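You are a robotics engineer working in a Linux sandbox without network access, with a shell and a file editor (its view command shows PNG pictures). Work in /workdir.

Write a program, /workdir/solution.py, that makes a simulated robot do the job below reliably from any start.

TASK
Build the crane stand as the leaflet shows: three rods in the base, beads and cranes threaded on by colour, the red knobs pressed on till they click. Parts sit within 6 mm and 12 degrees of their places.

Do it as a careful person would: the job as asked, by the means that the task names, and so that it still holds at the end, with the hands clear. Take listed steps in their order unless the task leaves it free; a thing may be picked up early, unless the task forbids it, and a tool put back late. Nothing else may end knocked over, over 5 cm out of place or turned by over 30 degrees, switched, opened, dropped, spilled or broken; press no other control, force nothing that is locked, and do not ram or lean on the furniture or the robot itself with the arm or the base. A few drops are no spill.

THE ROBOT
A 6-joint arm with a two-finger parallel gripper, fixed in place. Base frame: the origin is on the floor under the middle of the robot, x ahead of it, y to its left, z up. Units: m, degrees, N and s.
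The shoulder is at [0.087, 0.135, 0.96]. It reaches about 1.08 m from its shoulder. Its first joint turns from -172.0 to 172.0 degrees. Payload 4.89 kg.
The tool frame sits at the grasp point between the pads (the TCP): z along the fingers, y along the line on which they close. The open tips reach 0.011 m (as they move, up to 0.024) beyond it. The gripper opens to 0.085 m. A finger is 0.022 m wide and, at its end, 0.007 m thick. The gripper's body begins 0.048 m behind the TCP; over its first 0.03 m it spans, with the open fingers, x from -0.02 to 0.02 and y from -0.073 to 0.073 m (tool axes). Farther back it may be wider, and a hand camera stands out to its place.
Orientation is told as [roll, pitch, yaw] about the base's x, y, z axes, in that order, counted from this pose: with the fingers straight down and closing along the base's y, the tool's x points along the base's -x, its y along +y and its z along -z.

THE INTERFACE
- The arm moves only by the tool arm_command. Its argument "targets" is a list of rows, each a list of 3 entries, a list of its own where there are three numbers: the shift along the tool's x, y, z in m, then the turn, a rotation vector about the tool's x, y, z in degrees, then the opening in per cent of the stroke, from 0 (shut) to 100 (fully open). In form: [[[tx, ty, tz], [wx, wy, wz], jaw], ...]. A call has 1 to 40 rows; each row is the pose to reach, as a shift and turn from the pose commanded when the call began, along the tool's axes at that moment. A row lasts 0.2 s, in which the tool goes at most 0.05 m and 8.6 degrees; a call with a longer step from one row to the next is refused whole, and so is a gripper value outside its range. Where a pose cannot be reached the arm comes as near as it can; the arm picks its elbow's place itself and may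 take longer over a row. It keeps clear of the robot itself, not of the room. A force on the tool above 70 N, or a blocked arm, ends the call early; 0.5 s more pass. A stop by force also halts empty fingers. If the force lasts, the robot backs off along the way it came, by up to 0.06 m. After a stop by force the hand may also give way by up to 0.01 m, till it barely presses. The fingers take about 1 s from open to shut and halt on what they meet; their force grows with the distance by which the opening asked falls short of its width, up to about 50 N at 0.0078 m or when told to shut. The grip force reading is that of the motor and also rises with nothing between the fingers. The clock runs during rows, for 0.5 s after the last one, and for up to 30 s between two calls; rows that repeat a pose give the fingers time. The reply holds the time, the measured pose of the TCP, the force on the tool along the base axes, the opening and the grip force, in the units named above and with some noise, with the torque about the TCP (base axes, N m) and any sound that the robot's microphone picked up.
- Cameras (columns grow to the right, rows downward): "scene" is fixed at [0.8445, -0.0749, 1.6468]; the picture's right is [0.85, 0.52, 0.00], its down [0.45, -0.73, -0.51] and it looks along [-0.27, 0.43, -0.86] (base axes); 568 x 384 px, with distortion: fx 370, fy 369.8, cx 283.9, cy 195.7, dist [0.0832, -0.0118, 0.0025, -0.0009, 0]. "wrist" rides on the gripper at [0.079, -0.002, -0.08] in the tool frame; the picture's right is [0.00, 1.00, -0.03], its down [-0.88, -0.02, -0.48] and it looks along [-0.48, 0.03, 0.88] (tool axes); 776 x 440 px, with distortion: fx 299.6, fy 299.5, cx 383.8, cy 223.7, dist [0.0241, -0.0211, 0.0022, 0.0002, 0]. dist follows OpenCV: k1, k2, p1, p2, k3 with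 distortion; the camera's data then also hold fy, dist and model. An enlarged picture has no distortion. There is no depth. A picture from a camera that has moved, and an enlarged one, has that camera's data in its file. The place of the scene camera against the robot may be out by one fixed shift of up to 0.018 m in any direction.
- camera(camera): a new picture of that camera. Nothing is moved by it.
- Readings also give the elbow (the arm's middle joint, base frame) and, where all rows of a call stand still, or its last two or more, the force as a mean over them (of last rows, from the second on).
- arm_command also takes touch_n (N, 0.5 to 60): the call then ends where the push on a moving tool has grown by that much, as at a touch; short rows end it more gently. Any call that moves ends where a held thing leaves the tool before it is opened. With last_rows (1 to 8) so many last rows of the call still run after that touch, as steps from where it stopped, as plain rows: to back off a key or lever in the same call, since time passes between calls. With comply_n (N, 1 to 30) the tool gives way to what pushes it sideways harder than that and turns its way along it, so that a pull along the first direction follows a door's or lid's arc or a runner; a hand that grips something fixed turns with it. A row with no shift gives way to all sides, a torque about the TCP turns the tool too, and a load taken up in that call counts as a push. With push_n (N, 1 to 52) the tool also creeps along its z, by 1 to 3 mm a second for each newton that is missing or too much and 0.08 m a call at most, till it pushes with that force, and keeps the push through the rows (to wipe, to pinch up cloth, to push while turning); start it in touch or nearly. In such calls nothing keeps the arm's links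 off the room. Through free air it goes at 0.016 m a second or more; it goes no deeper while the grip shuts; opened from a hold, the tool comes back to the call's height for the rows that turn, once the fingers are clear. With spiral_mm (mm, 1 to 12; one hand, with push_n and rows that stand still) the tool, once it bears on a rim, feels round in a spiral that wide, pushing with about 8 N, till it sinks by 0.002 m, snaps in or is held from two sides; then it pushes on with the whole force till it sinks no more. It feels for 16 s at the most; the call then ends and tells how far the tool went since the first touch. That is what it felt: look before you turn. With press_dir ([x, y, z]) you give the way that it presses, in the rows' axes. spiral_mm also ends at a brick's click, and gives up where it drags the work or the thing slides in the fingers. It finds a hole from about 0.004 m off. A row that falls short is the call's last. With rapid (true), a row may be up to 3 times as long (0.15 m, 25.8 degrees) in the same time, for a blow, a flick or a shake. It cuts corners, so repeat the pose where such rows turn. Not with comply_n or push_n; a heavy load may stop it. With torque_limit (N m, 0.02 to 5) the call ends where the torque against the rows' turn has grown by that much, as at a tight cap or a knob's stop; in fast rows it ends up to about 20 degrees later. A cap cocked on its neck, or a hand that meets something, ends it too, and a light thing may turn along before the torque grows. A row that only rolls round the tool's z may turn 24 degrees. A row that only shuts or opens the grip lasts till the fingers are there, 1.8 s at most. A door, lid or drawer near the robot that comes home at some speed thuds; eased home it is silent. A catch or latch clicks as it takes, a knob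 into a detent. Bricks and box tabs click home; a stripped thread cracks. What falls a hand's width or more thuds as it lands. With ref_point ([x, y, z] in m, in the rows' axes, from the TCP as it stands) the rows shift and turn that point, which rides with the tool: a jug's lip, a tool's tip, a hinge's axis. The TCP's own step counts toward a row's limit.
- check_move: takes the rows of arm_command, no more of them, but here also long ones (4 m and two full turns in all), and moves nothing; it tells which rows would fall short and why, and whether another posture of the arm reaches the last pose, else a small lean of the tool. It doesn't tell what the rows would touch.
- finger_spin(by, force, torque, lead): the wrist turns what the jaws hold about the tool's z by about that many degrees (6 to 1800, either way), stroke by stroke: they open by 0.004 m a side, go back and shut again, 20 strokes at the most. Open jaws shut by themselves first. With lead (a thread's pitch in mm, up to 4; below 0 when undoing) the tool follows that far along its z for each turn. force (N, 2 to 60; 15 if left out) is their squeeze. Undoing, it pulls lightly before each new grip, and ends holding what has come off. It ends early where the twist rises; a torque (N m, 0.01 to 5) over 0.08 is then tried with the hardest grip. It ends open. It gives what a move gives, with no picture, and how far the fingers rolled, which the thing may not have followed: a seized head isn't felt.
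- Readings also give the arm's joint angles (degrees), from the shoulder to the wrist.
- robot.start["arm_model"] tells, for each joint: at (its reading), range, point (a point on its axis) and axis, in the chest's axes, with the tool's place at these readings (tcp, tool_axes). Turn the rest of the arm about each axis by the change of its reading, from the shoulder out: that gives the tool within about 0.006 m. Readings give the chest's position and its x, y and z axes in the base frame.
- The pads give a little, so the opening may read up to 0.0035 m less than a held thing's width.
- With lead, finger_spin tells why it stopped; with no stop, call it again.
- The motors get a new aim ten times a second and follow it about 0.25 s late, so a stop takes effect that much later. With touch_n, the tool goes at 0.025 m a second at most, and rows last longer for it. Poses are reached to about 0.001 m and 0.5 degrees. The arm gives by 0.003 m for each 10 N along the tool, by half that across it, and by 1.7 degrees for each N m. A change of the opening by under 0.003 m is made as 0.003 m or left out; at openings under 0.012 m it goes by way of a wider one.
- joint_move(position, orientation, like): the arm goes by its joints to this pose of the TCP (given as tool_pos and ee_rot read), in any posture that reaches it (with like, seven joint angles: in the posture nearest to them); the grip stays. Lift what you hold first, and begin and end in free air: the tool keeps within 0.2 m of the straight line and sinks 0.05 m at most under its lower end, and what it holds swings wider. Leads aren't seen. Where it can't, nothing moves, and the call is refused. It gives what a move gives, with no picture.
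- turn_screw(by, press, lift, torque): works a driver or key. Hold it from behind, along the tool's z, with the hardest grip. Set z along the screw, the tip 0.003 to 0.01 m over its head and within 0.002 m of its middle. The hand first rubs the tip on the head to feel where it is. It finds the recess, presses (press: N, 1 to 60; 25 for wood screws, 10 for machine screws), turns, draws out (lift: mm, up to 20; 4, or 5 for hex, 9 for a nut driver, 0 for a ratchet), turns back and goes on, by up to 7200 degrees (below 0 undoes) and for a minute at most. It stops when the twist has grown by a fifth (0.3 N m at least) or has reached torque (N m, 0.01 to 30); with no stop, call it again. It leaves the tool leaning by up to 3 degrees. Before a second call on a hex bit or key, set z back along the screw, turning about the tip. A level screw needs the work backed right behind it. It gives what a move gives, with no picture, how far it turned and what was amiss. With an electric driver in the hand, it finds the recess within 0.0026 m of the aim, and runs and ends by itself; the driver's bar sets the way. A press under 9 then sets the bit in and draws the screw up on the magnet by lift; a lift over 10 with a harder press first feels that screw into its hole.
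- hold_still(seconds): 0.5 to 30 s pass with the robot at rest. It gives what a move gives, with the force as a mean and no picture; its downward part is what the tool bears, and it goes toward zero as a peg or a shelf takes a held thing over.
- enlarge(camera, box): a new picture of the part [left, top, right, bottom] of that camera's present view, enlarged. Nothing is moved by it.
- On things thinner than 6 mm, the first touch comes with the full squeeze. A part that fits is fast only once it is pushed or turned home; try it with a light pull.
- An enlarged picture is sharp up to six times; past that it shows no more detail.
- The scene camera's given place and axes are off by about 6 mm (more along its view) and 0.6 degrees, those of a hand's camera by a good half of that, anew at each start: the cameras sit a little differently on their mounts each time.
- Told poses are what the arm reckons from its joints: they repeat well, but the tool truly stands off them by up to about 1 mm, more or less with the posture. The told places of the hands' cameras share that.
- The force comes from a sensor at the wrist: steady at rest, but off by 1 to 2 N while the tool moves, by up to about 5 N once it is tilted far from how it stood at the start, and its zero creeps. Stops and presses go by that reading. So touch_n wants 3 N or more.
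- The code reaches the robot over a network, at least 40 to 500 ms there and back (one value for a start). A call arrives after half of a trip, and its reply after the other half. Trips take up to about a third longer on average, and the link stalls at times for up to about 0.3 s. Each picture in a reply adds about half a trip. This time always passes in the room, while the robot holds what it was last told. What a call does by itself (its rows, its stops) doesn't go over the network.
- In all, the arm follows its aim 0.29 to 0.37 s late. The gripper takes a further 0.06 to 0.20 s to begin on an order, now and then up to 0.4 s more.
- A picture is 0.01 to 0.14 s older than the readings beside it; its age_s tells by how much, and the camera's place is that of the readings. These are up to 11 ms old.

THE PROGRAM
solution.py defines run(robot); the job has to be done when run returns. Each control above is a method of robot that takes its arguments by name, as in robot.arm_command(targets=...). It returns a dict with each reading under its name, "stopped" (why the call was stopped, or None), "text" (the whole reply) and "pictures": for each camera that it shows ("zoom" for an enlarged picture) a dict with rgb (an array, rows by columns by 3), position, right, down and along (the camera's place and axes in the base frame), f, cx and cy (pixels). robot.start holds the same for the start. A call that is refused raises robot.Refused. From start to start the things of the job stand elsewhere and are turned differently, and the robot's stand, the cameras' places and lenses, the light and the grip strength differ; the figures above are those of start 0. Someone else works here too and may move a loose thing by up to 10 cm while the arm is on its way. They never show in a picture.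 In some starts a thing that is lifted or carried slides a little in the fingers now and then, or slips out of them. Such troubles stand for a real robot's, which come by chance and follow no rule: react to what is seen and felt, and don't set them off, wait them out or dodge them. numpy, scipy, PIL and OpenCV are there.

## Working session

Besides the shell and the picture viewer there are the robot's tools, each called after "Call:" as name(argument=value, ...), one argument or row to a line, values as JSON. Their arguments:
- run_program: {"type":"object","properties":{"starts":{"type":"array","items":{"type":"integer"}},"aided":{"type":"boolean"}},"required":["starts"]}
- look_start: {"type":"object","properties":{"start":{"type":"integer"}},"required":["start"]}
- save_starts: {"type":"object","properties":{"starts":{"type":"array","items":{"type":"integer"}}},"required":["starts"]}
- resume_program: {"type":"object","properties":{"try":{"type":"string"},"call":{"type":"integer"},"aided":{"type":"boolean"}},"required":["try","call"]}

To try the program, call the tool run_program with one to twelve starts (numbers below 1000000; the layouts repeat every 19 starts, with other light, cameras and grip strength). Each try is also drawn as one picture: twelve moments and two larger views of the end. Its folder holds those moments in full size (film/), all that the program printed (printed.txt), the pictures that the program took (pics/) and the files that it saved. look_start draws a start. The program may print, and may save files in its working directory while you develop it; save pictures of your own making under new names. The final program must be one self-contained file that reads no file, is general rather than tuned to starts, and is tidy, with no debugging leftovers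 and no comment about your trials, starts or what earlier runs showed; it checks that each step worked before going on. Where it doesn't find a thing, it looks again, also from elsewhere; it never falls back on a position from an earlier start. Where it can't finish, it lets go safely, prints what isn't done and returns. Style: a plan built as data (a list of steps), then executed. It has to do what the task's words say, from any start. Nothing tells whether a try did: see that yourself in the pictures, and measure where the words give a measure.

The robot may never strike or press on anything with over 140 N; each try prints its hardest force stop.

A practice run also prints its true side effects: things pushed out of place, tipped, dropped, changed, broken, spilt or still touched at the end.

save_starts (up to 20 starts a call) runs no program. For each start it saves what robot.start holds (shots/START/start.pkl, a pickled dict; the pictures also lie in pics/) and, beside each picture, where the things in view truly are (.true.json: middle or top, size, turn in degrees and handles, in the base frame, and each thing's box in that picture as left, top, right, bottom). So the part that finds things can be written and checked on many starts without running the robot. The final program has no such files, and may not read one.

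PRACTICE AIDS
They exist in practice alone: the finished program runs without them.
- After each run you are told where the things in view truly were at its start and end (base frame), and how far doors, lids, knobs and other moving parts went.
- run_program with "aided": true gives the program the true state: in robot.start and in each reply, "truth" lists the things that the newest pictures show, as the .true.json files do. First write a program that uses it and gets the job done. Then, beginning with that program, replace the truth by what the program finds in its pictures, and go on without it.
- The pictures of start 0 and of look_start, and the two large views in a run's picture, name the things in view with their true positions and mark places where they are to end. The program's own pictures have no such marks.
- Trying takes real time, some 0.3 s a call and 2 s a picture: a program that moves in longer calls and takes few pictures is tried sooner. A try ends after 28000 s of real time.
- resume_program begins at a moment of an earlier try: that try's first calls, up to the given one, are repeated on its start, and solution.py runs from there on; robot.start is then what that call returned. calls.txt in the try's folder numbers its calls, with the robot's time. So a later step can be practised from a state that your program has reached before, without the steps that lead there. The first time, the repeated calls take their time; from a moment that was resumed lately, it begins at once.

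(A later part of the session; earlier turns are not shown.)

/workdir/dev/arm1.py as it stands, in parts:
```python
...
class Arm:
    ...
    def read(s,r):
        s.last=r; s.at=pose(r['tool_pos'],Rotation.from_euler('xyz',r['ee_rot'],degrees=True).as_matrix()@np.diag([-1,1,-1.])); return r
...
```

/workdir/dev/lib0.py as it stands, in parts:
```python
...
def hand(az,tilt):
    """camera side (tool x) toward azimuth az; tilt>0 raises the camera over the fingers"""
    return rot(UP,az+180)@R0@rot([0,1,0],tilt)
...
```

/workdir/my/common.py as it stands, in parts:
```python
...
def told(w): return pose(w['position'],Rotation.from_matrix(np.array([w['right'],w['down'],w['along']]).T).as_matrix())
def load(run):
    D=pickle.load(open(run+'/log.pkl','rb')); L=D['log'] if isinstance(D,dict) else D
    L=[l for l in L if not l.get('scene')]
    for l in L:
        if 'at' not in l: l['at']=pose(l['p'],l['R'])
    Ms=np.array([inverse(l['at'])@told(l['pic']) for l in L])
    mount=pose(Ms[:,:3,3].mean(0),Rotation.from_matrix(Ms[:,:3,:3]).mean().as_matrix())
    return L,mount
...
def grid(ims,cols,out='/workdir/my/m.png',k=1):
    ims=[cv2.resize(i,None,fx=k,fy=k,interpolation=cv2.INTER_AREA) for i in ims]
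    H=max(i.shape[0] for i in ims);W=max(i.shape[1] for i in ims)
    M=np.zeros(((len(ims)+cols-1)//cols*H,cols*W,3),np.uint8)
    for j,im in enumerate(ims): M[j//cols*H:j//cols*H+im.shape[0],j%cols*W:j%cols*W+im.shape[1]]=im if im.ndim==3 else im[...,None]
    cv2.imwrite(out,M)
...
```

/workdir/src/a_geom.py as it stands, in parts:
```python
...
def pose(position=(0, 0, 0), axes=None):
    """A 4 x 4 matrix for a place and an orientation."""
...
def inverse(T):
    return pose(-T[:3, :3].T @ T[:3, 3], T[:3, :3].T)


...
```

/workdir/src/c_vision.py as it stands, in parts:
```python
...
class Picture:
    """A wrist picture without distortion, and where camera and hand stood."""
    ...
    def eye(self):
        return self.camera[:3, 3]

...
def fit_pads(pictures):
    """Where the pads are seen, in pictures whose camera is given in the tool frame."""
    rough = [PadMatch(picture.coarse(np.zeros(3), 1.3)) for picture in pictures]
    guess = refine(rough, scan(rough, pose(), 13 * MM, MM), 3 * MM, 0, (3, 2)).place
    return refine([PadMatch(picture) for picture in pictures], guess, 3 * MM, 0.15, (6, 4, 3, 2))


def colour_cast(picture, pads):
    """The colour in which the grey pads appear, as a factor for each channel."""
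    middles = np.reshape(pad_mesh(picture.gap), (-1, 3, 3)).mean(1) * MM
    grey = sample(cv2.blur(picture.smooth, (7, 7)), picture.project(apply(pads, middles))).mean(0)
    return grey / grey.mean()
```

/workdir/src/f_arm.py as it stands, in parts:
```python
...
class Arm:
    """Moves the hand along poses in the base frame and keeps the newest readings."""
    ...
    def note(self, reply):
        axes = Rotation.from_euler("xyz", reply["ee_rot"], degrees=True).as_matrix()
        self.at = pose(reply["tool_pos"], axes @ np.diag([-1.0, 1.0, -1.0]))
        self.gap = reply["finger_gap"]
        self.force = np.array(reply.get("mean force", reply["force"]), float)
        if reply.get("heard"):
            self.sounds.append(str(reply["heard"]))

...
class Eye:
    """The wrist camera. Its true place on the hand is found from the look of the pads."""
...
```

```bash
cd /workdir && cat src/i_scout.py src/j_job.py; cat dev/trace.py build.sh
```

```text
# ---------------------------------------------------------------- looking round

KIT = {"rod": 3, "bead": 6, "knob": 3, "crane": 1, "ring": 3, "peg": 12}
CLOSE_FIELD = {"rod": 0.075, "bead": 0.065, "knob": 0.065, "crane": 0.125}


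def look_over_table(arm, eye, scene, span, height):
    """Pictures along an arc round the place that the scene camera is aimed at, and that place."""
    hub, along = arm.kinematics.hub * (1, 1, 0), np.array(scene["along"])
    ahead = bearing(scene["position"] + along * (height - 0.45 - scene["position"][2]) / along[2] - hub)
    stations = [(ahead + side, 2, height) for side in range(-span, span + 1, 15)]
    pictures = []
    for towards, tilt, level in stations + [(ahead, -32, height - 0.05)]:
        axes = hand_axes(towards + 180, tilt)
        hand = pose(hub + 0.5 * heading(towards) + level * UP - axes @ eye.mount[:3, 3], axes)
        arm.fly(arm.kinematics.glide(arm.aim, hand, 0.03))
        pictures.append(eye.take())
    return pictures, hub + 0.72 * heading(ahead)


def survey(arm, eye, scene):
    """Finds the base and the leaflet."""
    start_height = arm.aim[2, 3]
    for _ in range(3):
        arm.fly(arm.kinematics.glide(arm.aim, shifted(arm.aim, 0.04 * UP), 0.03))
        if eye.calibrate():
            break
    else:
        raise CannotFinish("the wrist camera does not show the fingers")
    for span, rise in ((30, 0.18), (45, 0.24), (60, 0.15)):
        pictures, centre = look_over_table(arm, eye, scene, span, start_height + rise)
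        centre[2] = rough_level(pictures[:-1], centre) + 11 * MM
        base = find_base(pictures[:-1], centre, 0.015 * span)
        leaflet = base and find_leaflet(pictures, base.place[2, 3] - BASE_SIZE[2] * MM)
        if leaflet is not None:
            facing = turn(UP, 0 if base.place[:3, 0] @ leaflet[:3, 0] > 0 else 180)
            return Bench(base.place @ facing, base.scale, leaflet), pictures[:-1]
    raise CannotFinish("the base and the leaflet were not both found")


class Scout:
    """Keeps the knowledge of the table up to date."""

    def __init__(self, pilot):
        self.pilot, self.bench, self.arm, self.eye = pilot, pilot.bench, pilot.arm, pilot.eye

    def pictures_from(self, views, point, field, load=None):
        pictures = []
        for view in views:
            if view is not None:
                self.pilot.go(view, load)
                pictures.append(self.eye.take(point, field))
        return pictures

    def read_colours(self):
        bench = self.bench
        for side, elevation in ((0, 50), (20, 40), (-20, 40), (0, 65)):
            middle = apply(bench.leaflet, (-0.085, 0.01, 0))
            view = self.pilot.lookout(middle, 0.48, side, elevation)
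            for picture in self.pictures_from([view], middle, 0.25):
                leaflet, colours = read_leaflet(picture, bench.leaflet, bench.table)
                if colours:
                    bench.leaflet = leaflet
                    return colours
        raise CannotFinish("the colours on the leaflet could not be read")

    def known(self, sort):
        return [part for part in self.bench.loose if part.sort is sort]

    def unbuilt(self, sort):
        return KIT[sort.kind] - sum(part.sort is sort for part in itertools.chain(*self.bench.stacks))

    def register(self, pictures, centre, radius, kinds, fallen=False):
        """Notes the parts in the pictures; they displace older sightings of their sort."""
        bench = self.bench
        for kind, sort in itertools.product(kinds, bench.sorts.values()):
            if sort.kind != kind or self.unbuilt(sort) <= 0:
                continue
            screens = bench.screens() + [(part.sort.shape, part.place) for part in bench.loose
                                         if part.sort.kind == "crane" != kind]
            seen = [Part(sort, fit.place)
                    for fit in find_parts(sort, pictures, centre, radius, screens, fallen)]
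            older = [part for part in self.known(sort) if not any(overlap(part, new) for new in seen)]
            older.sort(key=lambda part: -norm(part.middle - centre))
            bench.loose = ([part for part in bench.loose if part.sort is not sort]
                           + (seen + older)[:self.unbuilt(sort)])

    def search(self, point, turned=0):
        """Looks closely at the table round a point."""
        bench, centre = self.bench, self.bench.on_mat(point)
        self.arm.set_gap(WIDE_OPEN)
        views = [self.pilot.lookout(centre, 0.4, side + turned, elevation)
                 for side, elevation in ((-40, 62), (0, 72), (40, 62))]
        pictures = self.pictures_from(views, centre, 0.35)
        if len(pictures) > 1:
            self.register(pictures, centre, 0.22, ("crane", "rod", "bead", "knob", "ring", "peg"), True)
            if norm((centre - bench.base[:3, 3])[:2]) < 0.2:
                self.register(pictures, bench.base[:3, 3], 0.16, ("crane", "rod", "bead", "knob"), True)

    def missing(self, sorts):
        return [sort for sort in sorts if len(self.known(sort)) < self.unbuilt(sort)]

    def search_for(self, sorts, point, most):
        """Searches at the point, then in ever farther places, until none is missing."""
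        bench, hub = self.bench, self.arm.kinematics.hub * (1, 1, 0)
        ahead = bearing(bench.base[:3, 3] - hub)
        places = [hub + radius * heading(ahead + side) for radius, step in ((0.62, 20), (0.86, 16))
                  for side in np.arange(-3, 4) * step]
        places.sort(key=lambda place: norm((place - point)[:2]))
        for place in ([point] + places)[:most]:
            if not self.missing(sorts):
                return
            self.search(place)

    def take_stock(self, overview):
        bench = self.bench
        self.register(overview, bench.on_mat(bench.base[:3, 3]), 0.65, ("crane", "knob", "bead", "ring"))
        for kinds in (("rod", "bead", "knob", "ring"), ("crane",)):
            middles = [part.middle for part in bench.loose if part.sort.kind in kinds]
            sorts = [sort for sort in bench.sorts.values() if sort.kind in kinds[:3]]
            self.search_for(sorts, np.mean(middles or [bench.base[:3, 3]], 0), 5)

    def find_base_again(self, load):
        bench = self.bench
        middle = bench.base[:3, 3]
        views = [self.pilot.lookout(middle, 0.46, side, 66) for side in (-40, 0, 40)]
        pictures = self.pictures_from(views, middle, 0.55, load)
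        fit = find_base(pictures, middle, 0.35) if len(pictures) > 1 else None
        if fit:
            bench.move_base(shifted(fit.place, (middle[2] - fit.place[2, 3]) * UP))

    def fit_in_place(self, part, pictures):
        """The fit of a part that is thought to sit on a rod."""
        sort, frame = part.sort, pose(part.middle)
        others = [(other.sort.shape, other.place) for other in itertools.chain(*self.bench.stacks)
                  if other is not part and other.sort.kind != "rod" and other.middle[2] > part.middle[2]]
        rough, sharp = ([Match(sort.shape, p.coarse(part.middle, detail), sort.hue, others)
                         for p in pictures] for detail in (1.3, 3.5))
        spins = range(-36, 37, 12) if sort.kind == "crane" else [0]
        turn_sd = (1, 1, 10) if sort.kind == "crane" else 0
        shift_sd = np.array([2, 2, 2 if len(pictures) > 1 else 0.02]) * MM
        fit = max((refine(rough, part.place @ turn(UP, spin), shift_sd, turn_sd, (7, 4, 2), frame)
                   for spin in spins), key=lambda fit: fit.score)
        return refine(sharp, fit.place, shift_sd, turn_sd, (4, 3, 2), frame)

    def sight_post(self, post, pictures):
        """Measures where the next part goes in; False if that is not seen where expected."""
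        bench, stack = self.bench, self.bench.stacks[post]
        entry = bench.entry(post)
        if not stack:
            fit = measure_shape(Shape(hole_mesh(), bench.scale), None, pose(entry), pictures, 8 * MM)
            if fit.worst > FAIR_FIT:
                bench.base = shifted(bench.base, fit.place[:3, 3] - entry)
            return fit.worst > FAIR_FIT
        rod, reach = stack[0], np.array([6, 6, 1.5]) * MM
        bare = (entry - bench.seat(bench.sorts["bead"], post))[2]
        if bare < 0.02:
            crane = self.fit_in_place(stack[-1], pictures)
            if crane.worst < FAIR_FIT:
                return False
            top = apply(crane.place, stack[-1].sort.length * UP)
            entry, reach = top + bare * rod.place[:3, 2], np.full(3, 1.5 * MM)
        fit = measure_tip(pose(entry, rod.place[:3, :3]), min(bare / MM - 2, 30), pictures, reach)
        if fit.worst > FAIR_FIT:
            entry = fit.place[:3, 3]
        elif bare >= 0.02:
            return False
        axis = unit(entry - rod.place[:3, 3])
        rod.place = pose(entry - rod.sort.length * axis, swing(UP, axis))
        return True

    def sight_load(self, load):
        """Measures how the part sits in the fingers; False if it is not seen there."""
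        sort = load.sort
        point = self.arm.at @ load.place @ (0, 0, 0.015, 1)
        picture = self.eye.take(point[:3], 0.075 if sort.kind == "crane" else 0.055)
        axis = load.place[:3, 2]
        grip = load.place[:3, 3] + axis * ((0.016 * UP - load.place[:3, 3]) @ axis)
        frame = picture.hand @ pose(grip, np.array([np.cross(Y_AXIS, axis), Y_AXIS, axis]).T)
        rough, sharp = ([Match(sort.shape, picture.coarse(point[:3], detail), sort.hue)]
                        for detail in (1.6, 4))
        spin = 4 * (sort.kind == "crane")
        expected = picture.hand @ load.place
        fit = refine(rough, expected, 0.05 * MM, (0.2, 2, spin), (6, 4, 2), frame)
        fit = refine(sharp, fit.place, 0.05 * MM, (0.2, 2, spin), (4, 3, 2), frame)
        if fit.score > FAIR_FIT:
            load.place = inverse(picture.hand) @ fit.place
        return fit.score > FAIR_FIT


# ---------------------------------------------------------------- the job

TOUCH_N = 5.0
MOST_PRESS_N = 60.0
ATTEMPTS = 7
POST_NAMES = ("left", "middle", "right")


@dataclass(frozen=True)
class Step:
    action: str
    part: str
    post: int

    def __str__(self):
        return f"{self.action} the {self.part} ({POST_NAMES[self.post]})"


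def make_plan(colours):
    """The leaflet's steps: rods, beads, lower cranes, beads, upper cranes, knobs."""
    cranes = [f"{colour} crane" for colour in colours]
    layers = [["rod"] * 3, ["bead"] * 3, cranes[:3], ["bead"] * 3, cranes[3:]]
    plan = [Step("put", part, post) for layer in layers for post, part in enumerate(layer)]
    return plan + [Step(action, "knob", post) for post in range(3) for action in ("put", "press")]


class Builder:
    """Carries out the steps of the plan."""

    def __init__(self, pilot):
        self.pilot, self.bench, self.arm = pilot, pilot.bench, pilot.arm
        self.scout, self.planner = Scout(pilot), Planner(pilot)
        self.load = self.taken_from = None

    def do(self, step):
        action = {"put": self.put, "press": self.press}[step.action]
        for _ in range(ATTEMPTS):
            try:
                return action(self.bench.sorts[step.part], step.post)
            except Setback as setback:
                print(f"{step}: {setback}")
        raise CannotFinish(f"gave up on: {step}")

    def put(self, sort, post):
        try:
            if self.load is None:
                self.take(self.approach(sort, post))
            stance = self.insert(post)
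        except Slipped:
            self.load = None
            self.scout.search_for([sort], self.arm.at[:3, 3], 4)
            raise
        self.confirm(self.release(post), post, stance)

    def choose(self, sort, post):
        """The grasp of the handiest part of this sort."""
        if not self.scout.known(sort):
            self.scout.search_for([sort], self.arm.at[:3, 3], 15)
        parts = self.scout.known(sort)
        if not parts:
            raise CannotFinish(f"no {sort.name} is to be seen")
        grasps = [grasp for part in parts if (grasp := self.planner.grasp(part, post))]
        if not grasps:
            self.scout.search(parts[0].middle)
            raise Setback("the hand cannot get at it")
        return min(grasps, key=lambda grasp: grasp.cost)

    def approach(self, sort, post):
        """Goes to a part, measures it from close by and settles on a grasp."""
        grasp = self.choose(sort, post)
        part = grasp.part
        for _ in range(2):
            self.arm.set_gap(grasp.opening)
            field = CLOSE_FIELD[sort.kind] if part.upright else max(0.125, 1.7 * sort.length)
            pictures = self.scout.pictures_from(grasp.views, focus(part), field)
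            fit = measure_part(part, pictures, self.bench.screens())
            if fit is None:
                self.lose_sight_of(part)
            part.place, planned = fit.place, grasp.hand
            grasp = self.planner.grasp(part, post)
            if grasp is None:
                raise Setback("the hand cannot get at it")
            if norm(turn_vector(planned[:3, :3].T @ grasp.hand[:3, :3])) < 35:
                break
        return grasp

    def lose_sight_of(self, part):
        self.bench.loose.remove(part)
        self.scout.search_for([part.sort], part.middle, 3)
        raise Setback("it is not where it was seen")

    def take(self, grasp):
        arm, part, sort = self.arm, grasp.part, grasp.part.sort
        arm.set_gap(grasp.opening)
        self.pilot.go(grasp.above)
        nearly = shifted(grasp.hand, 4 * MM * UP)
        if arm.follow(straight(arm.aim, nearly, 4 * MM) + straight(nearly, grasp.hand, 1.4 * MM),
                      touch_n=TOUCH_N):
            if (arm.at - grasp.hand)[2, 3] > 2.5 * MM:
                self.planner.blocked.append(grasp.hand)
                arm.fly(straight(arm.aim, grasp.above, 0.01))
                raise Setback("the fingers met something")
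            arm.fly([shifted(arm.aim, 0.5 * MM * UP)])
        arm.set_gap(sort.width - self.bench.mm(GRIPS[sort.kind][2]))
        if not arm.opening + 0.6 * MM < arm.gap < sort.width + 1.5 * MM:
            arm.set_gap(grasp.opening)
            arm.fly(straight(arm.aim, grasp.above, 0.01))
            self.lose_sight_of(part)
        self.bench.loose.remove(part)
        self.load, self.taken_from = Part(sort, pinched(inverse(arm.at) @ grasp.place)), grasp
        freed = shifted(arm.aim, 0.018 * (part.place[:3, 2] if part.upright else UP))
        lifted = shifted(freed, (0.04 if sort.kind == "crane" else 0.025) * UP)
        arm.fly(straight(arm.aim, freed, 5 * MM) + straight(freed, lifted, 0.01))

    def stance(self, post):
        stance = self.planner.stance(self.load, post)
        if stance is None:
            self.put_back()
            raise Setback("it cannot be brought there in this grip")
        return stance

    def insert(self, post):
        """Brings the held part down into its hole or onto its rod."""
        bench, scout, sort = self.bench, self.scout, self.load.sort
        for _ in range(4):
            field = 0.11 if sort.kind == "knob" else 0.06
            pictures = scout.pictures_from(self.stance(post).views, bench.entry(post) - 0.012 * UP
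                                           * (sort.kind != "rod"), field, self.load)
            self.check_grip()
            if not scout.sight_post(post, pictures):
                scout.find_base_again(self.load)
                continue
            scout.sight_load(self.load)
            stance = self.stance(post)
            if self.lower(stance, post):
                return stance
        self.put_back()
        raise Setback("it would not go on")

    def check_grip(self):
        if self.arm.gap < self.arm.opening + 0.5 * MM:
            raise Slipped("it is no longer in the fingers")

    def lower(self, stance, post):
        """Whether the part went down as far as it should."""
        arm, bench, sort = self.arm, self.bench, self.load.sort
        entry, seat = bench.entry(post), bench.seat(sort, post)
        depth = (entry - seat)[2] - stance.drop
        last = depth + (1.5 if sort.kind in ("rod", "knob") else -0.5) * MM

        def hand_at(sunk):
            return shifted(stance.hand, entry + sunk * (unit(seat - entry) if sunk > 0 else -UP))

        self.pilot.go(hand_at(-HOVER), self.load)
        marks = [-HOVER, -4 * MM, 4 * MM, max(last - 4 * MM, 5 * MM), last]
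        arm.follow([hand for a, b, step in zip(marks, marks[1:], (4, 1.5, 5, 1.5))
                    for hand in straight(hand_at(a), hand_at(b), step * MM)], touch_n=TOUCH_N)
        self.check_grip()
        sunk = entry[2] - (arm.at @ self.load.place)[2, 3]
        if sunk > depth - 3.5 * MM:
            return True
        arm.fly(straight(arm.aim, hand_at(-HOVER), 6 * MM))
        return False

    def let_go(self, height):
        """Opens the fingers and lifts them to above a height."""
        arm, width = self.arm, self.load.sort.width
        self.load = None
        arm.set_gap(width + 8 * MM)
        rise = height + HOVER + 6 * MM - apply(arm.aim, finger_reach(width) * UP)[2]
        arm.fly(arm.kinematics.glide(arm.aim, shifted(arm.aim, rise * UP), 0.012))

    def release(self, post):
        """Leaves the part on its post and tells where it should now be."""
        bench, sort = self.bench, self.load.sort
        part = Part(sort, pose(bench.seat(sort, post), bench.base[:3, :3]))
        self.let_go(max(bench.entry(post)[2], apply(part.place, sort.skin)[:, 2].max()))
        return part

    def put_back(self):
        """Sets the held part down where it was taken from."""
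        grasp, arm = self.taken_from, self.arm
        self.pilot.go(shifted(grasp.hand, 0.045 * UP), self.load)
        arm.follow(straight(arm.aim, grasp.hand, 2 * MM), touch_n=TOUCH_N)
        self.bench.loose.append(grasp.part)
        self.let_go(apply(grasp.place, grasp.part.sort.skin)[:, 2].max())

    def confirm(self, part, post, stance):
        """Checks in a picture that the part sits in its place."""
        bench, scout, sort = self.bench, self.scout, part.sort
        for view in stance.views:
            pictures = scout.pictures_from([view], focus(part), CLOSE_FIELD[sort.kind])
            if sort.kind == "rod":
                expected = part.place @ pose(sort.length * UP)
                fit = measure_tip(expected, 30, pictures, np.array([5, 5, 0]) * MM)
            else:
                expected, fit = part.place, scout.fit_in_place(part, pictures)
            if fit.score > FAIR_FIT and norm((fit.place - expected)[:3, 3]) < 6 * MM:
                bench.stacks[post].append(part)
                return
        scout.search_for([sort], part.middle, 3)
        raise Setback("it is not seen in its place")

    def press(self, sort, post):
        """Pushes the knob down with the shut fingertips until it clicks."""
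        arm, knob = self.arm, self.bench.stacks[post][-1]
        top = apply(knob.place, sort.length * UP)
        arm.set_gap(0)
        cloud, facing = self.bench.obstacles(knob), bearing(arm.kinematics.hub - top)
        for tilt, side in itertools.product((0, -8, -16, -28), (0, 45, -45, 90, -90)):
            tips = (0.008 * (tilt != 0), 0, finger_reach(0))
            hand = pose(top, hand_axes(facing + side, tilt)) @ inverse(pose(tips))
            if all(self.pilot.is_free(shifted(hand, rise * UP), 0, cloud) for rise in (0, 0.03)):
                break
        else:
            raise CannotFinish("the hand cannot get at the knob")
        self.pilot.go(shifted(hand, HOVER * UP))
        heard = len(arm.sounds)
        arm.follow(straight(arm.aim, shifted(hand, 3 * MM * UP), 4 * MM))
        unloaded = arm.force[2]
        while (not any("snap" in sound for sound in arm.sounds[heard:])
               and abs(arm.force[2] - unloaded) < MOST_PRESS_N and (hand - arm.at)[2, 3] < 7 * MM):
            goal = shifted(arm.aim, (hand - arm.at)[:3, 3] * (0.8, 0.8, 0) - 2.5 * MM * UP)
            if arm.follow(straight(arm.aim, goal, 1.3 * MM) + [goal] * 2):
                break
        clicked = any("snap" in sound for sound in arm.sounds[heard:])
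        arm.follow(straight(arm.aim, hand, 3 * MM))
        arm.fly(straight(arm.aim, shifted(hand, 0.03 * UP), 8 * MM))
        if not clicked:
            raise Setback("no click was heard")


def run(robot):
    arm = Arm(robot)
    eye = Eye(robot, arm)
    builder, to_do = None, ["everything"]
    try:
        bench, overview = survey(arm, eye, robot.start["pictures"]["scene"])
        builder = Builder(Pilot(arm, eye, bench))
        to_do = make_plan(builder.scout.read_colours())
        builder.scout.take_stock(overview)
        while to_do:
            builder.do(to_do[0])
            to_do.pop(0)
        print("The crane stand is built.")
    except (CannotFinish, Setback, robot.Refused) as trouble:
        print(f"Stopped: {trouble}. Not done: {'; '.join(map(str, to_do))}.")
        if builder and builder.load:
            builder.put_back()
    arm.follow(straight(arm.aim, arm.aim @ pose(-0.06 * UP), 0.02))


# ======== dev tracing
import time as _time, pickle as _pickle, traceback as _tb
np.set_printoptions(precision=2, suppress=True, linewidth=200)
_T0=_time.time(); _N=[0]; _LOG=[]; _PICS=[]; _STATE={}
def _say(*a): print('[%d %.0fs]'%(_N[0],_time.process_time()),*a,flush=True)
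def _d(A,B): return '%s %s'%((A-B)[:3,3]*1000,turn_vector(A[:3,:3]@B[:3,:3].T))
def _fit(f): return 'None' if f is None else 'score %.2f/%.2f at %s lean %.1f yaw %.1f'%(f.score,f.worst,f.place[:3,3]*1000,angle_between(f.place[:3,2],UP),bearing(f.place[:3,0]))
def _overlay(name,shape,place,pictures):
    ims=[]
    for p in pictures:
        im=p.rgb[:,:,::-1].copy(); m=Match(shape,p); m.lay(place)
        for q in m.pixels: cv2.circle(im,tuple(np.round(q*16).astype(int)),14,(255,0,255),-1,cv2.LINE_AA,4)
        ims.append(im)
    if ims: cv2.imwrite('ov_%03d_%s.jpg'%(_N[0],name.replace(' ','_')),np.hstack([i[:440] for i in ims]),[1,88])
def _hook(owner,name,after):
    old=owner[name] if isinstance(owner,dict) else getattr(owner,name)
    def new(*a,**k):
        g=after(*a,**k); next(g); r=old(*a,**k)
        try: g.send(r)
        except StopIteration: pass
        return r
    owner.__setitem__(name,new) if isinstance(owner,dict) else setattr(owner,name,new)
def _h(owner,name): return lambda f:_hook(owner,name,f)
@_h(globals(),'fit_pads')
def _(p):
    f=yield; _say('pads',_fit(f),turn_vector(f.place[:3,:3]))
@_h(globals(),'find_base')
def _(p,*a):
    f=yield; _say('base',_fit(f),f and f.scale)
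@_h(globals(),'measure_part')
def _(part,pictures,*a):
    f=yield; _say('  measure',part.sort.name,_fit(f),'moved',f and (Part(part.sort,f.place).middle-part.middle)*1000)
    _overlay('m_'+part.sort.name,part.sort.shape,f.place if f else part.place,pictures)
@_h(globals(),'measure_shape')
def _(shape,hue,guess,pictures,reach):
    f=yield; _say('    shape',_fit(f),'moved',(f.place-guess)[:3,3]*1000); _overlay('shape',shape,f.place,pictures)
@_h(Scout,'fit_in_place')
def _(s,part,pictures,*a):
    f=yield; _say('  inplace',part.sort.name,'%.2f/%.2f'%(f.score,f.worst),_d(f.place,part.place)); _overlay('in_'+part.sort.name,part.sort.shape,f.place,pictures)
@_h(Eye,'take')
def _(s,*a):
    p=yield; _PICS[:]=[p]
@_h(globals(),'refine')
def _(*a,**k):
    _STATE['fit']=yield
@_h(Scout,'sight_load')
def _(s,load,*a,**k):
    old=load.place.copy(); r=yield; _say('  load',r,'%.2f'%_STATE['fit'].score,_d(load.place,old)); _overlay('load',load.sort.shape,_PICS[0].hand@load.place,_PICS)
@_h(Scout,'read_colours')
def _(s):
    _say('colours',(yield))
@_h(Scout,'register')
def _(s,pictures,centre,*a):
    yield; _say('register',centre,' '.join('%s%d%s'%(k[:3],len(s.known(v)),'*'*sum(not p.upright for p in s.known(v))) for k,v in s.bench.sorts.items()))
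    ims=[]
    for p in pictures[:3]:
        im=p.rgb[:440,:,::-1].copy()
        for part in s.bench.loose:
            m=Match(part.sort.shape,p); m.lay(part.place,120)
            for q in m.pixels: im[min(int(q[1]+.5),439),int(q[0]+.5)]=(255,0,255)
        ims.append(im)
    cv2.imwrite('ov_%03d_reg.jpg'%_N[0],np.hstack(ims),[1,92])
@_h(Builder,'do')
def _(s,step):
    _say('STEP',step); yield
@_h(Builder,'take')
def _(s,g):
    _say('  take cost %.0f tilt %.0f open %.1f q'%(g.cost,angle_between(g.hand[:3,2],-UP),g.opening*1000),s.arm.kinematics.solve(g.hand)[0][0].round()); yield
    _say('  taken gap %.2f width %.2f'%(s.arm.gap*1000,g.part.sort.width*1000),'offcentre %.2f'%(1000*apply(inverse(g.hand),focus(g.part))[1]))
@_h(Builder,'lower')
def _(s,st,post,*a):
    r=yield; _say('  lower',r,'drop %.1f'%(st.drop*1000),'vs seat',((s.arm.at@s.load.place)[:3,3]-s.bench.seat(s.load.sort,post))*1000,'F',s.arm.force,'q',s.arm.kinematics.solve(s.arm.at)[0][0].round())
class _Robot:
    def __init__(s,r): s.r=r; s.start=r.start; s.Refused=r.Refused
    def __getattr__(s,name):
        def call(**k):
            _N[0]+=1; r=getattr(s.r,name)(**k)
            e={a:b for a,b in r.items() if a not in('pictures','text')}
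            e['pictures']={c:{a:b for a,b in p.items() if a!='rgb'} for c,p in r.get('pictures',{}).items()}
            _LOG.append((name,k,e))
            if r.get('stopped') or r.get('heard'): _say('    !',(r.get('stopped') or '')[:70],r.get('heard'),np.array(r.get('force')),np.array(r.get('tool_pos'))*1000)
            return r
        return call
_run=run
def run(robot):
    try: _run(_Robot(robot))
    except Exception: print(_tb.format_exc())
    _say('END real %.0f s'%(_time.time()-_T0),_LOG[-1][2].get('clock'))
    if type(robot).__name__!='Replay': _pickle.dump((robot.start,_LOG),open('calls.pkl','wb'))
#!/bin/bash
# build.sh [final]
cd /workdir
cat src/*.py > solution.py
[ "$1" = final ] || cat dev/trace.py >> solution.py
python -m pyflakes solution.py 2>/dev/null | grep -v "redefinition of unused '_'"; python -c "import ast;ast.parse(open('/workdir/solution.py').read())"; wc -l solution.py
```

```bash
cd /workdir && ls runs/012_start0 | tr '\n' ' ' | head -c 3500; echo; nproc; free -g | head -2; sed -n '/STEP put the green/,$p' runs/012_start0/printed.txt | cut -c1-190
```

```text
calls.pkl calls.txt film film.png ov_019_reg.jpg ov_025_reg.jpg ov_030_m_rod.jpg ov_030_shape.jpg ov_038_shape.jpg ov_039_load.jpg ov_045_shape.jpg ov_050_m_rod.jpg ov_050_shape.jpg ov_058_shape.jpg ov_059_load.jpg ov_065_shape.jpg ov_070_m_rod.jpg ov_070_shape.jpg ov_078_shape.jpg ov_079_load.jpg ov_085_shape.jpg ov_090_m_bead.jpg ov_098_shape.jpg ov_099_load.jpg ov_105_in_bead.jpg ov_110_m_bead.jpg ov_118_shape.jpg ov_119_load.jpg ov_125_in_bead.jpg ov_130_m_bead.jpg ov_138_shape.jpg ov_139_load.jpg ov_145_in_bead.jpg ov_150_m_red_crane.jpg ov_158_shape.jpg ov_159_load.jpg ov_165_in_red_crane.jpg ov_170_m_yellow_crane.jpg ov_178_shape.jpg ov_179_load.jpg ov_185_in_yellow_crane.jpg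 ov_190_m_blue_crane.jpg ov_198_shape.jpg ov_199_load.jpg ov_205_in_blue_crane.jpg ov_210_m_bead.jpg ov_218_shape.jpg ov_219_load.jpg ov_225_in_bead.jpg ov_230_m_bead.jpg ov_237_reg.jpg ov_242_m_bead.jpg ov_250_shape.jpg ov_251_load.jpg ov_257_in_bead.jpg ov_262_m_bead.jpg ov_270_shape.jpg ov_271_load.jpg ov_277_in_bead.jpg ov_282_m_purple_crane.jpg ov_294_reg.jpg ov_299_m_purple_crane.jpg ov_308_shape.jpg ov_309_load.jpg ov_315_in_purple_crane.jpg ov_320_m_orange_crane.jpg ov_328_shape.jpg ov_329_load.jpg ov_335_in_orange_crane.jpg ov_340_m_green_crane.jpg ov_348_shape.jpg ov_349_load.jpg ov_355_in_green_crane.jpg ov_360_m_knob.jpg ov_372_reg.jpg ov_377_m_knob.jpg ov_385_in_purple_crane.jpg ov_385_shape.jpg ov_386_load.jpg ov_392_in_knob.jpg ov_407_m_knob.jpg ov_415_in_orange_crane.jpg ov_415_shape.jpg ov_416_load.jpg ov_422_in_knob.jpg pics printed.txt solution.py 
2
               total        used        free      shared  buff/cache   available
Mem:               3           0           3           0           0           3
[335 57s] STEP put the green crane (right)
[340 58s]   measure green crane score 0.78/0.77 at [204.45 576.91 747.7 ] lean 0.6 yaw 47.3 moved [-0.44  0.89  0.06]
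[340 58s]   take cost 3 tilt 1 open 21.2 q [ 63.  30. 108. 139.  90.  16.]
[344 58s]   taken gap 11.70 width 11.22 offcentre 0.00
[348 59s]     shape score 0.82/0.81 at [680.89 304.6  894.14] lean 0.3 yaw 0.0 moved [ 0.32 -0.33 -0.49]
[349 59s]   load True 0.60 [ 0.9   0.05 -0.  ] [-0.07  1.66  0.27]
[351 59s]   lower True drop 0.0 vs seat [0.17 0.87 0.85] F [-0.1 -0.3  0.8] q [ 16.  32.  85. 118.  91.  64.]
[355 59s]   inplace green crane 0.72/0.72 [-0.6   0.28 -0.  ] [-0.75 -0.01  0.  ]
[355 59s] STEP put the knob (left)
[360 59s]   measure knob score 0.93/0.92 at [679.94 137.44 745.88] lean 0.0 yaw 0.0 moved [-0.03  0.15 -0.53]
[360 59s]   take cost 0 tilt 0 open 27.8 q [  0.  36. 100. 136.  90.   0.]
[364 60s]   taken gap 18.00 width 17.82 offcentre 0.00
[365 60s]     ! stopped in row 9: the held thing left the tool; the commanded pose is  None [ 0.3 -0.7 -0.4] [634.9 176.8 867.5]
[372 65s] register [0.63 0.18 0.75] rod0 bea0 kno3 rin3 peg10 red0 ora0 yel0 gre0 blu0 pur0
put the knob (left): it slipped out of the fingers
[377 65s]   measure knob score 0.93/0.89 at [841.87 120.64 745.46] lean 0.0 yaw -0.0 moved [ 0.77  0.2  -0.78]
[377 65s]   take cost 1 tilt 0 open 27.8 q [ -1.  53.  67. 120.  90. -16.]
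[381 66s]   taken gap 18.00 width 17.82 offcentre 0.00
[385 66s]   inplace purple crane 0.82/0.79 [-0.25 -0.14  1.14] [-0.11 -0.16 -0.09]
[385 66s]     shape score 0.75/0.67 at [525.25 482.38 894.28] lean 0.2 yaw 0.0 moved [ 0.73  0.24 -0.76]
[386 66s]   load True 0.73 [-0.05  0.    0.  ] [-0.   -0.17 -0.  ]
[388 66s]   lower True drop 0.0 vs seat [ 0.4   0.42 -0.76] F [ 0.2 -0.5  0.2] q [ 34.  29.  87. 115.  90.   5.]
[392 66s]   inplace knob 0.90/0.90 [-0.85  0.39 -0.  ] [0. 0. 0.]
[392 66s] STEP press the knob (left)
[400 66s]     !  snap [ 0.3 -0.3 16.4] [525.7 482.4 929.2]
[402 66s] STEP put the knob (middle)
[407 67s]   measure knob score 0.88/0.81 at [646.53 142.59 746.16] lean 0.0 yaw -0.0 moved [-0.1   0.19 -0.27]
[407 67s]   take cost 0 tilt 0 open 27.8 q [  1.  33. 106. 139.  90.   1.]
[411 67s]   taken gap 17.70 width 17.82 offcentre -0.00
[415 67s]   inplace orange crane 0.76/0.75 [-0.55  0.94  2.28] [-0.43 -0.29 -0.77]
[415 67s]     shape score 0.47/0.41 at [603.25 394.25 893.53] lean 0.5 yaw 0.0 moved [ 0.52 -0.05 -1.12]
[416 67s]   load True 0.74 [-0.34  0.   -0.  ] [ 0.  -1.1 -0. ]
[418 67s]   lower True drop 0.0 vs seat [-0.18  0.12 -0.4 ] F [0.2 0.  2.6] q [ 25.  29.  86. 114.  90.  -5.]
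[419 67s]     !  snap [-0.2 -0.5  0.2] [603.3 394.6 918. ]
[422 67s]   inplace knob 0.78/0.78 [-1.39 -0.29 -0.  ] [0. 0. 0.]
[422 67s] STEP press the knob (middle)
press the knob (middle): no click was heard
press the knob (middle): no click was heard
press the knob (middle): no click was heard
press the knob (middle): no click was heard
press the knob (middle): no click was heard
press the knob (middle): no click was heard
press the knob (middle): no click was heard
Stopped: gave up on: press the knob (middle). Not done: press the knob (middle); put the knob (right); press the knob (right).
[550 68s] END real 1656 s 1020.0
```

View /workdir/runs/012_start0/ov_150_m_red_crane.jpg

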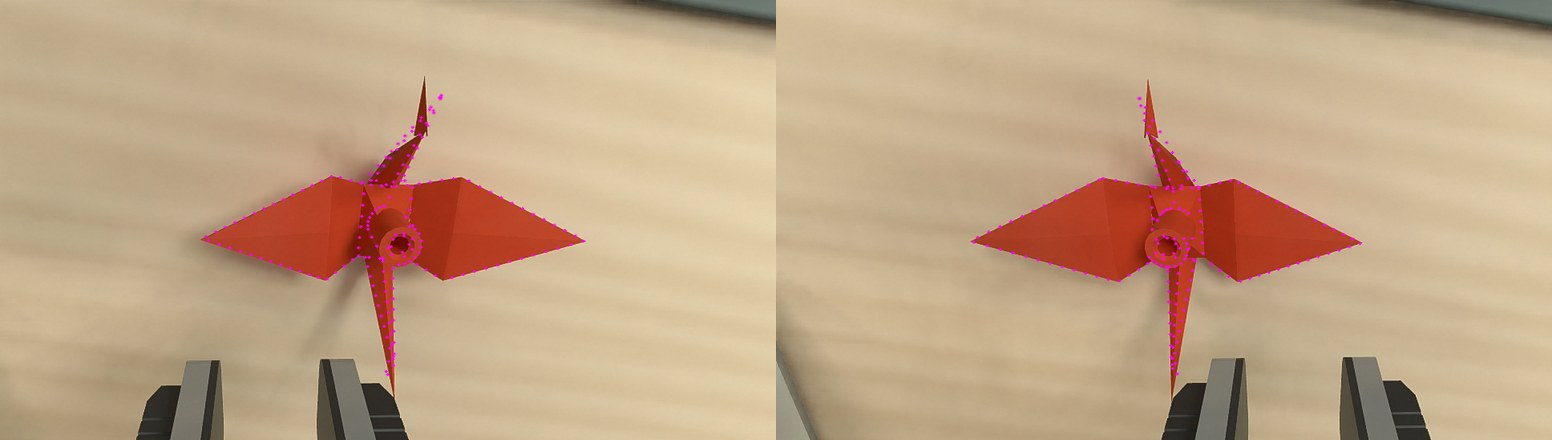

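```bash
cd /workdir && ls runs/012_start0/pics | tail -32 | tr '\n' ' '; ls runs/012_start0/film; cat my/mont.py; cat my/common.py; cd runs/012_start0/pics; python ../../../my/mont.py /workdir/my/m.png 3 0.66 355*.png 368*.png 370*.png 372*.png 383*.png 385*.png 392*.png 413*.png 422*.png
```

```text
405_zoom.json 405_zoom.png 414_zoom.json 414_zoom.png 416_zoom.json 416_zoom.png 418_zoom.json 418_zoom.png 421_zoom.json 421_zoom.png 423_zoom.json 423_zoom.png 430_zoom.json 430_zoom.png 432_zoom.json 432_zoom.png 433_zoom.json 433_zoom.png 439_zoom.json 439_zoom.png 453_zoom.json 453_zoom.png 455_zoom.json 455_zoom.png 461_zoom.json 461_zoom.png 463_zoom.json 463_zoom.png 464_zoom.json 464_zoom.png 470_zoom.json 470_zoom.png 00_0s.png
01_52s.png
02_79s.png
03_120s.png
04_174s.png
05_249s.png
06_319s.png
07_452s.png
08_624s.png
09_813s.png
10_901s.png
11_1020s.png
import sys,cv2,numpy as np
# mont.py out cols scale files...
out,cols,sc=sys.argv[1],int(sys.argv[2]),float(sys.argv[3])
ims=[]
for f in sys.argv[4:]:
    im=cv2.imread(f)
    im=cv2.resize(im,None,fx=sc,fy=sc,interpolation=cv2.INTER_CUBIC if sc>1 else cv2.INTER_AREA)
    cv2.putText(im,f.split('/')[-1][:-4][-22:],(4,14),0,0.45,(0,0,255),1)
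    ims.append(im)
H=max(i.shape[0] for i in ims);W=max(i.shape[1] for i in ims)
rows=(len(ims)+cols-1)//cols
M=np.zeros((rows*H,cols*W,3),np.uint8)
for k,im in enumerate(ims):
    M[k//cols*H:k//cols*H+im.shape[0],k%cols*W:k%cols*W+im.shape[1]]=im
cv2.imwrite(out,M)
import glob,pickle,json,time,sys
_src=''.join(open(f).read() for f in sorted(glob.glob('/workdir/src/*.py')))
open('/tmp/allsrc.py','w').write(_src)
exec(compile(_src,'/tmp/allsrc.py','exec'))
np.set_printoptions(precision=2,suppress=True,linewidth=160)
def told(w): return pose(w['position'],Rotation.from_matrix(np.array([w['right'],w['down'],w['along']]).T).as_matrix())
def load(run):
    D=pickle.load(open(run+'/log.pkl','rb')); L=D['log'] if isinstance(D,dict) else D
    L=[l for l in L if not l.get('scene')]
    for l in L:
        if 'at' not in l: l['at']=pose(l['p'],l['R'])
    Ms=np.array([inverse(l['at'])@told(l['pic']) for l in L])
    mount=pose(Ms[:,:3,3].mean(0),Rotation.from_matrix(Ms[:,:3,:3]).mean().as_matrix())
    return L,mount
def mk(l,mount,true):
    hand=told(l['pic'])@inverse(mount); return Picture(l['pic'],hand@true,hand,l['gap'])
def draw(m,place,im=None,col=(0,0,255),k=1):
    if im is None: im=cv2.resize(m.picture.rgb[:,:,::-1],None,fx=k,fy=k,interpolation=cv2.INTER_CUBIC)
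    m.lay(place)
    for p,n,r in zip(m.pixels,m.normals,m.rim):
        cv2.circle(im,tuple(np.round(((p+.5)*k-.5)*16).astype(int)),12,col if r else (255,0,255),-1,cv2.LINE_AA,4)
    return im
def grid(ims,cols,out='/workdir/my/m.png',k=1):
    ims=[cv2.resize(i,None,fx=k,fy=k,interpolation=cv2.INTER_AREA) for i in ims]
    H=max(i.shape[0] for i in ims);W=max(i.shape[1] for i in ims)
    M=np.zeros(((len(ims)+cols-1)//cols*H,cols*W,3),np.uint8)
    for j,im in enumerate(ims): M[j//cols*H:j//cols*H+im.shape[0],j%cols*W:j%cols*W+im.shape[1]]=im if im.ndim==3 else im[...,None]
    cv2.imwrite(out,M)
def truth(n): return json.load(open(f'/workdir/shots/{n%19}/pics/000_scene.true.json'))['things']
import os
def calibrated(run):
    L,mount=load(run); N={l['name']:l for l in L}
    f='/tmp/cal_'+run.strip('/').split('_')[-1]+'.pkl'
    if not os.path.exists(f):
        P=[Picture(N[n]['pic'],mount,np.eye(4),N[n]['gap'] if N[n]['gap']>0.002 else -0.0013) for n in(('pads_open','pads_shut') if 'pads_open' in N else ('open','f20'))]
        pl=fit_pads(P).place
        pickle.dump((inverse(pl)@mount,colour_cast(P[0],pl)),open(f,'wb'))
    true,cast=pickle.load(open(f,'rb'))
    def mk(l):
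        hand=told(l['pic'])@inverse(mount); return Picture(l['pic'],hand@true,hand,l['gap'],cast)
    return lambda *names:[mk(l) for l in L if l['name'] in names or (names[0].endswith('*') and l['name'].startswith(names[0][:-1]))][ WARN:0@0.009] global loadsave.cpp:275 findDecoder imread_('355*.png'): can't open/read file: check file path/integrity
Traceback (most recent call last):
  File "/workdir/runs/012_start0/pics/../../../my/mont.py", line 7, in <module>
    im=cv2.resize(im,None,fx=sc,fy=sc,interpolation=cv2.INTER_CUBIC if sc>1 else cv2.INTER_AREA)
cv2.error: OpenCV(4.12.0) /io/opencv/modules/imgproc/src/resize.cpp:4208: error: (-215:Assertion failed) !ssize.empty() in function 'resize'
```

```bash
cd /workdir && head -30 runs/012_start0/calls.txt | cut -c1-150; ls runs/012_start0/pics | head -30 | tr '\n' ' '; python - <<'E'
import pickle,glob
s,L=pickle.load(open('runs/012_start0/calls.pkl','rb'))
idx=[i+1 for i,(n,k,e) in enumerate(L) if e['pictures']]
print(len(idx),len(glob.glob('runs/012_start0/pics/*.png')))
print(idx[:15], L[idx[0]-1][2]['pictures'].keys())
print(L[20][2])
E
```

```text
1 1.1 s arm_command
2 3.1 s arm_command
3 3.3 s enlarge
4 5.6 s arm_command
5 5.8 s enlarge
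6 7.8 s arm_command
7 7.9 s camera
8 9.8 s arm_command
9 10.0 s camera
10 11.9 s arm_command
11 12.0 s camera
12 13.9 s arm_command
13 14.1 s camera
14 16.0 s arm_command
15 16.1 s camera
16 19.4 s arm_command
17 19.6 s camera
18 24.2 s arm_command
19 24.3 s enlarge
20 34.6 s arm_command
21 34.7 s enlarge
22 37.6 s arm_command
23 37.8 s enlarge
24 40.7 s arm_command
25 40.9 s enlarge
26 51.8 s arm_command
27 54.8 s arm_command
28 55.0 s enlarge
29 56.7 s arm_command
30 56.9 s enlarge
000_scene.json 000_scene.png 000_wrist.json 000_wrist.png 003_zoom.json 003_zoom.png 006_zoom.json 006_zoom.png 008_wrist.json 008_wrist.png 010_wrist.json 010_wrist.png 013_wrist.json 013_wrist.png 015_wrist.json 015_wrist.png 017_wrist.json 017_wrist.png 020_wrist.json 020_wrist.png 022_zoom.json 022_zoom.png 025_zoom.json 025_zoom.png 027_zoom.json 027_zoom.png 030_zoom.json 030_zoom.png 034_zoom.json 034_zoom.png 129 131
[3, 5, 7, 9, 11, 13, 15, 17, 19, 21, 23, 25, 28, 30, 36] dict_keys(['zoom'])
{'stopped': None, '1.63 times; it has an f, cx and cy of its own': '', 'pictures': {'zoom': {'position': array([0.6376, 0.2721, 1.1012]), 'right': array([0.4308, 0.9018, 0.0333]), 'down': array([ 0.6748, -0.3464,  0.6517]), 'along': array([ 0.5993, -0.2582, -0.7578]), 'f': 489.5, 'cx': 406.3, 'cy': 333.9, 'age_s': 0.031}}}
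```

```bash
cd /workdir && cat >> my/common.py <<'E'

class Run:
    """pictures of a traced run by call number"""
    def __init__(s,run):
        s.dir=run if '/' in run else glob.glob('/workdir/runs/'+run+'*')[0]
        s.start,s.L=pickle.load(open(s.dir+'/calls.pkl','rb'))
        files=[f for f in sorted(glob.glob(s.dir+'/pics/*.png'),key=lambda f:int(os.path.basename(f).split('_')[0])) if not os.path.basename(f).startswith('000_')]
        s.calls=[i+1 for i,(n,k,e) in enumerate(s.L) if e['pictures']]
        s.files=dict(zip(s.calls,files)); s.state={}
        class R: pass
        r=R(); r.start=s.start; arm=Arm(r); s.eye=Eye(r,arm); s.arm=arm
        for i,(n,k,e) in enumerate(s.L):
            if 'tool_pos' in e: arm.note(e)
            s.state[i+1]=(arm.at,arm.gap)
        Ms=np.array([inverse(s.state[c][0])@told(s.shot(c,False)) for c in s.calls])
        s.told=pose(Ms[:,:3,3].mean(0),Rotation.from_matrix(Ms[:,:3,:3]).mean().as_matrix())
        first=[c for c in s.calls if s.L[c-1][0]=='camera'][0]
        cal=[c for c in s.calls if c<first][-2:]
        P=[Picture(s.shot(c),s.eye.told_mounts[0],pose(),s.state[c][1]) for c in cal]
        pl=fit_pads(P).place; s.mount=inverse(pl)@s.eye.told_mounts[0]; s.cast=colour_cast(P[-1],pl)
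        s.eye.mount,s.eye.cast=s.mount,s.cast
    def shot(s,c,rgb=True):
        d=dict(list(s.L[c-1][2]['pictures'].values())[0])
        if rgb: d['rgb']=cv2.imread(s.files[c])[:,:,::-1].copy()
        return d
    def __call__(s,*cs):
        out=[]
        for c in cs:
            d=s.shot(c); hand=told(d)@inverse(s.told); out.append(Picture(d,hand@s.mount,hand,s.state[c][1],s.cast))
        return out
    def before(s,c,n): return [k for k in s.calls if k<=c][-n:]
    def show(s,cs,cols=3,k=.66):
        ims=[]
        for c in cs:
            im=cv2.imread(s.files[c]); cv2.putText(im,str(c),(5,25),0,.9,(255,0,255),2); ims.append(im)
        grid(ims,cols,k=k)
E
cat > my/show.py <<'E'
exec(open('/workdir/my/common.py').read())
r=Run(sys.argv[1]); a,b=int(sys.argv[2]),int(sys.argv[3]); st=int(sys.argv[4]) if len(sys.argv)>4 else 1
cs=[c for c in r.calls if a<=c<=b][::st]; print(cs)
r.show(cs,*( (2,1) if len(cs)<=4 else (3,.66) if len(cs)<=12 else (4,.5)))
E
python my/show.py 012_start0 355 422
```

```text
[355, 358, 360, 368, 370, 372, 375, 377, 383, 385, 386, 392, 405, 407, 413, 415, 416, 422]
```

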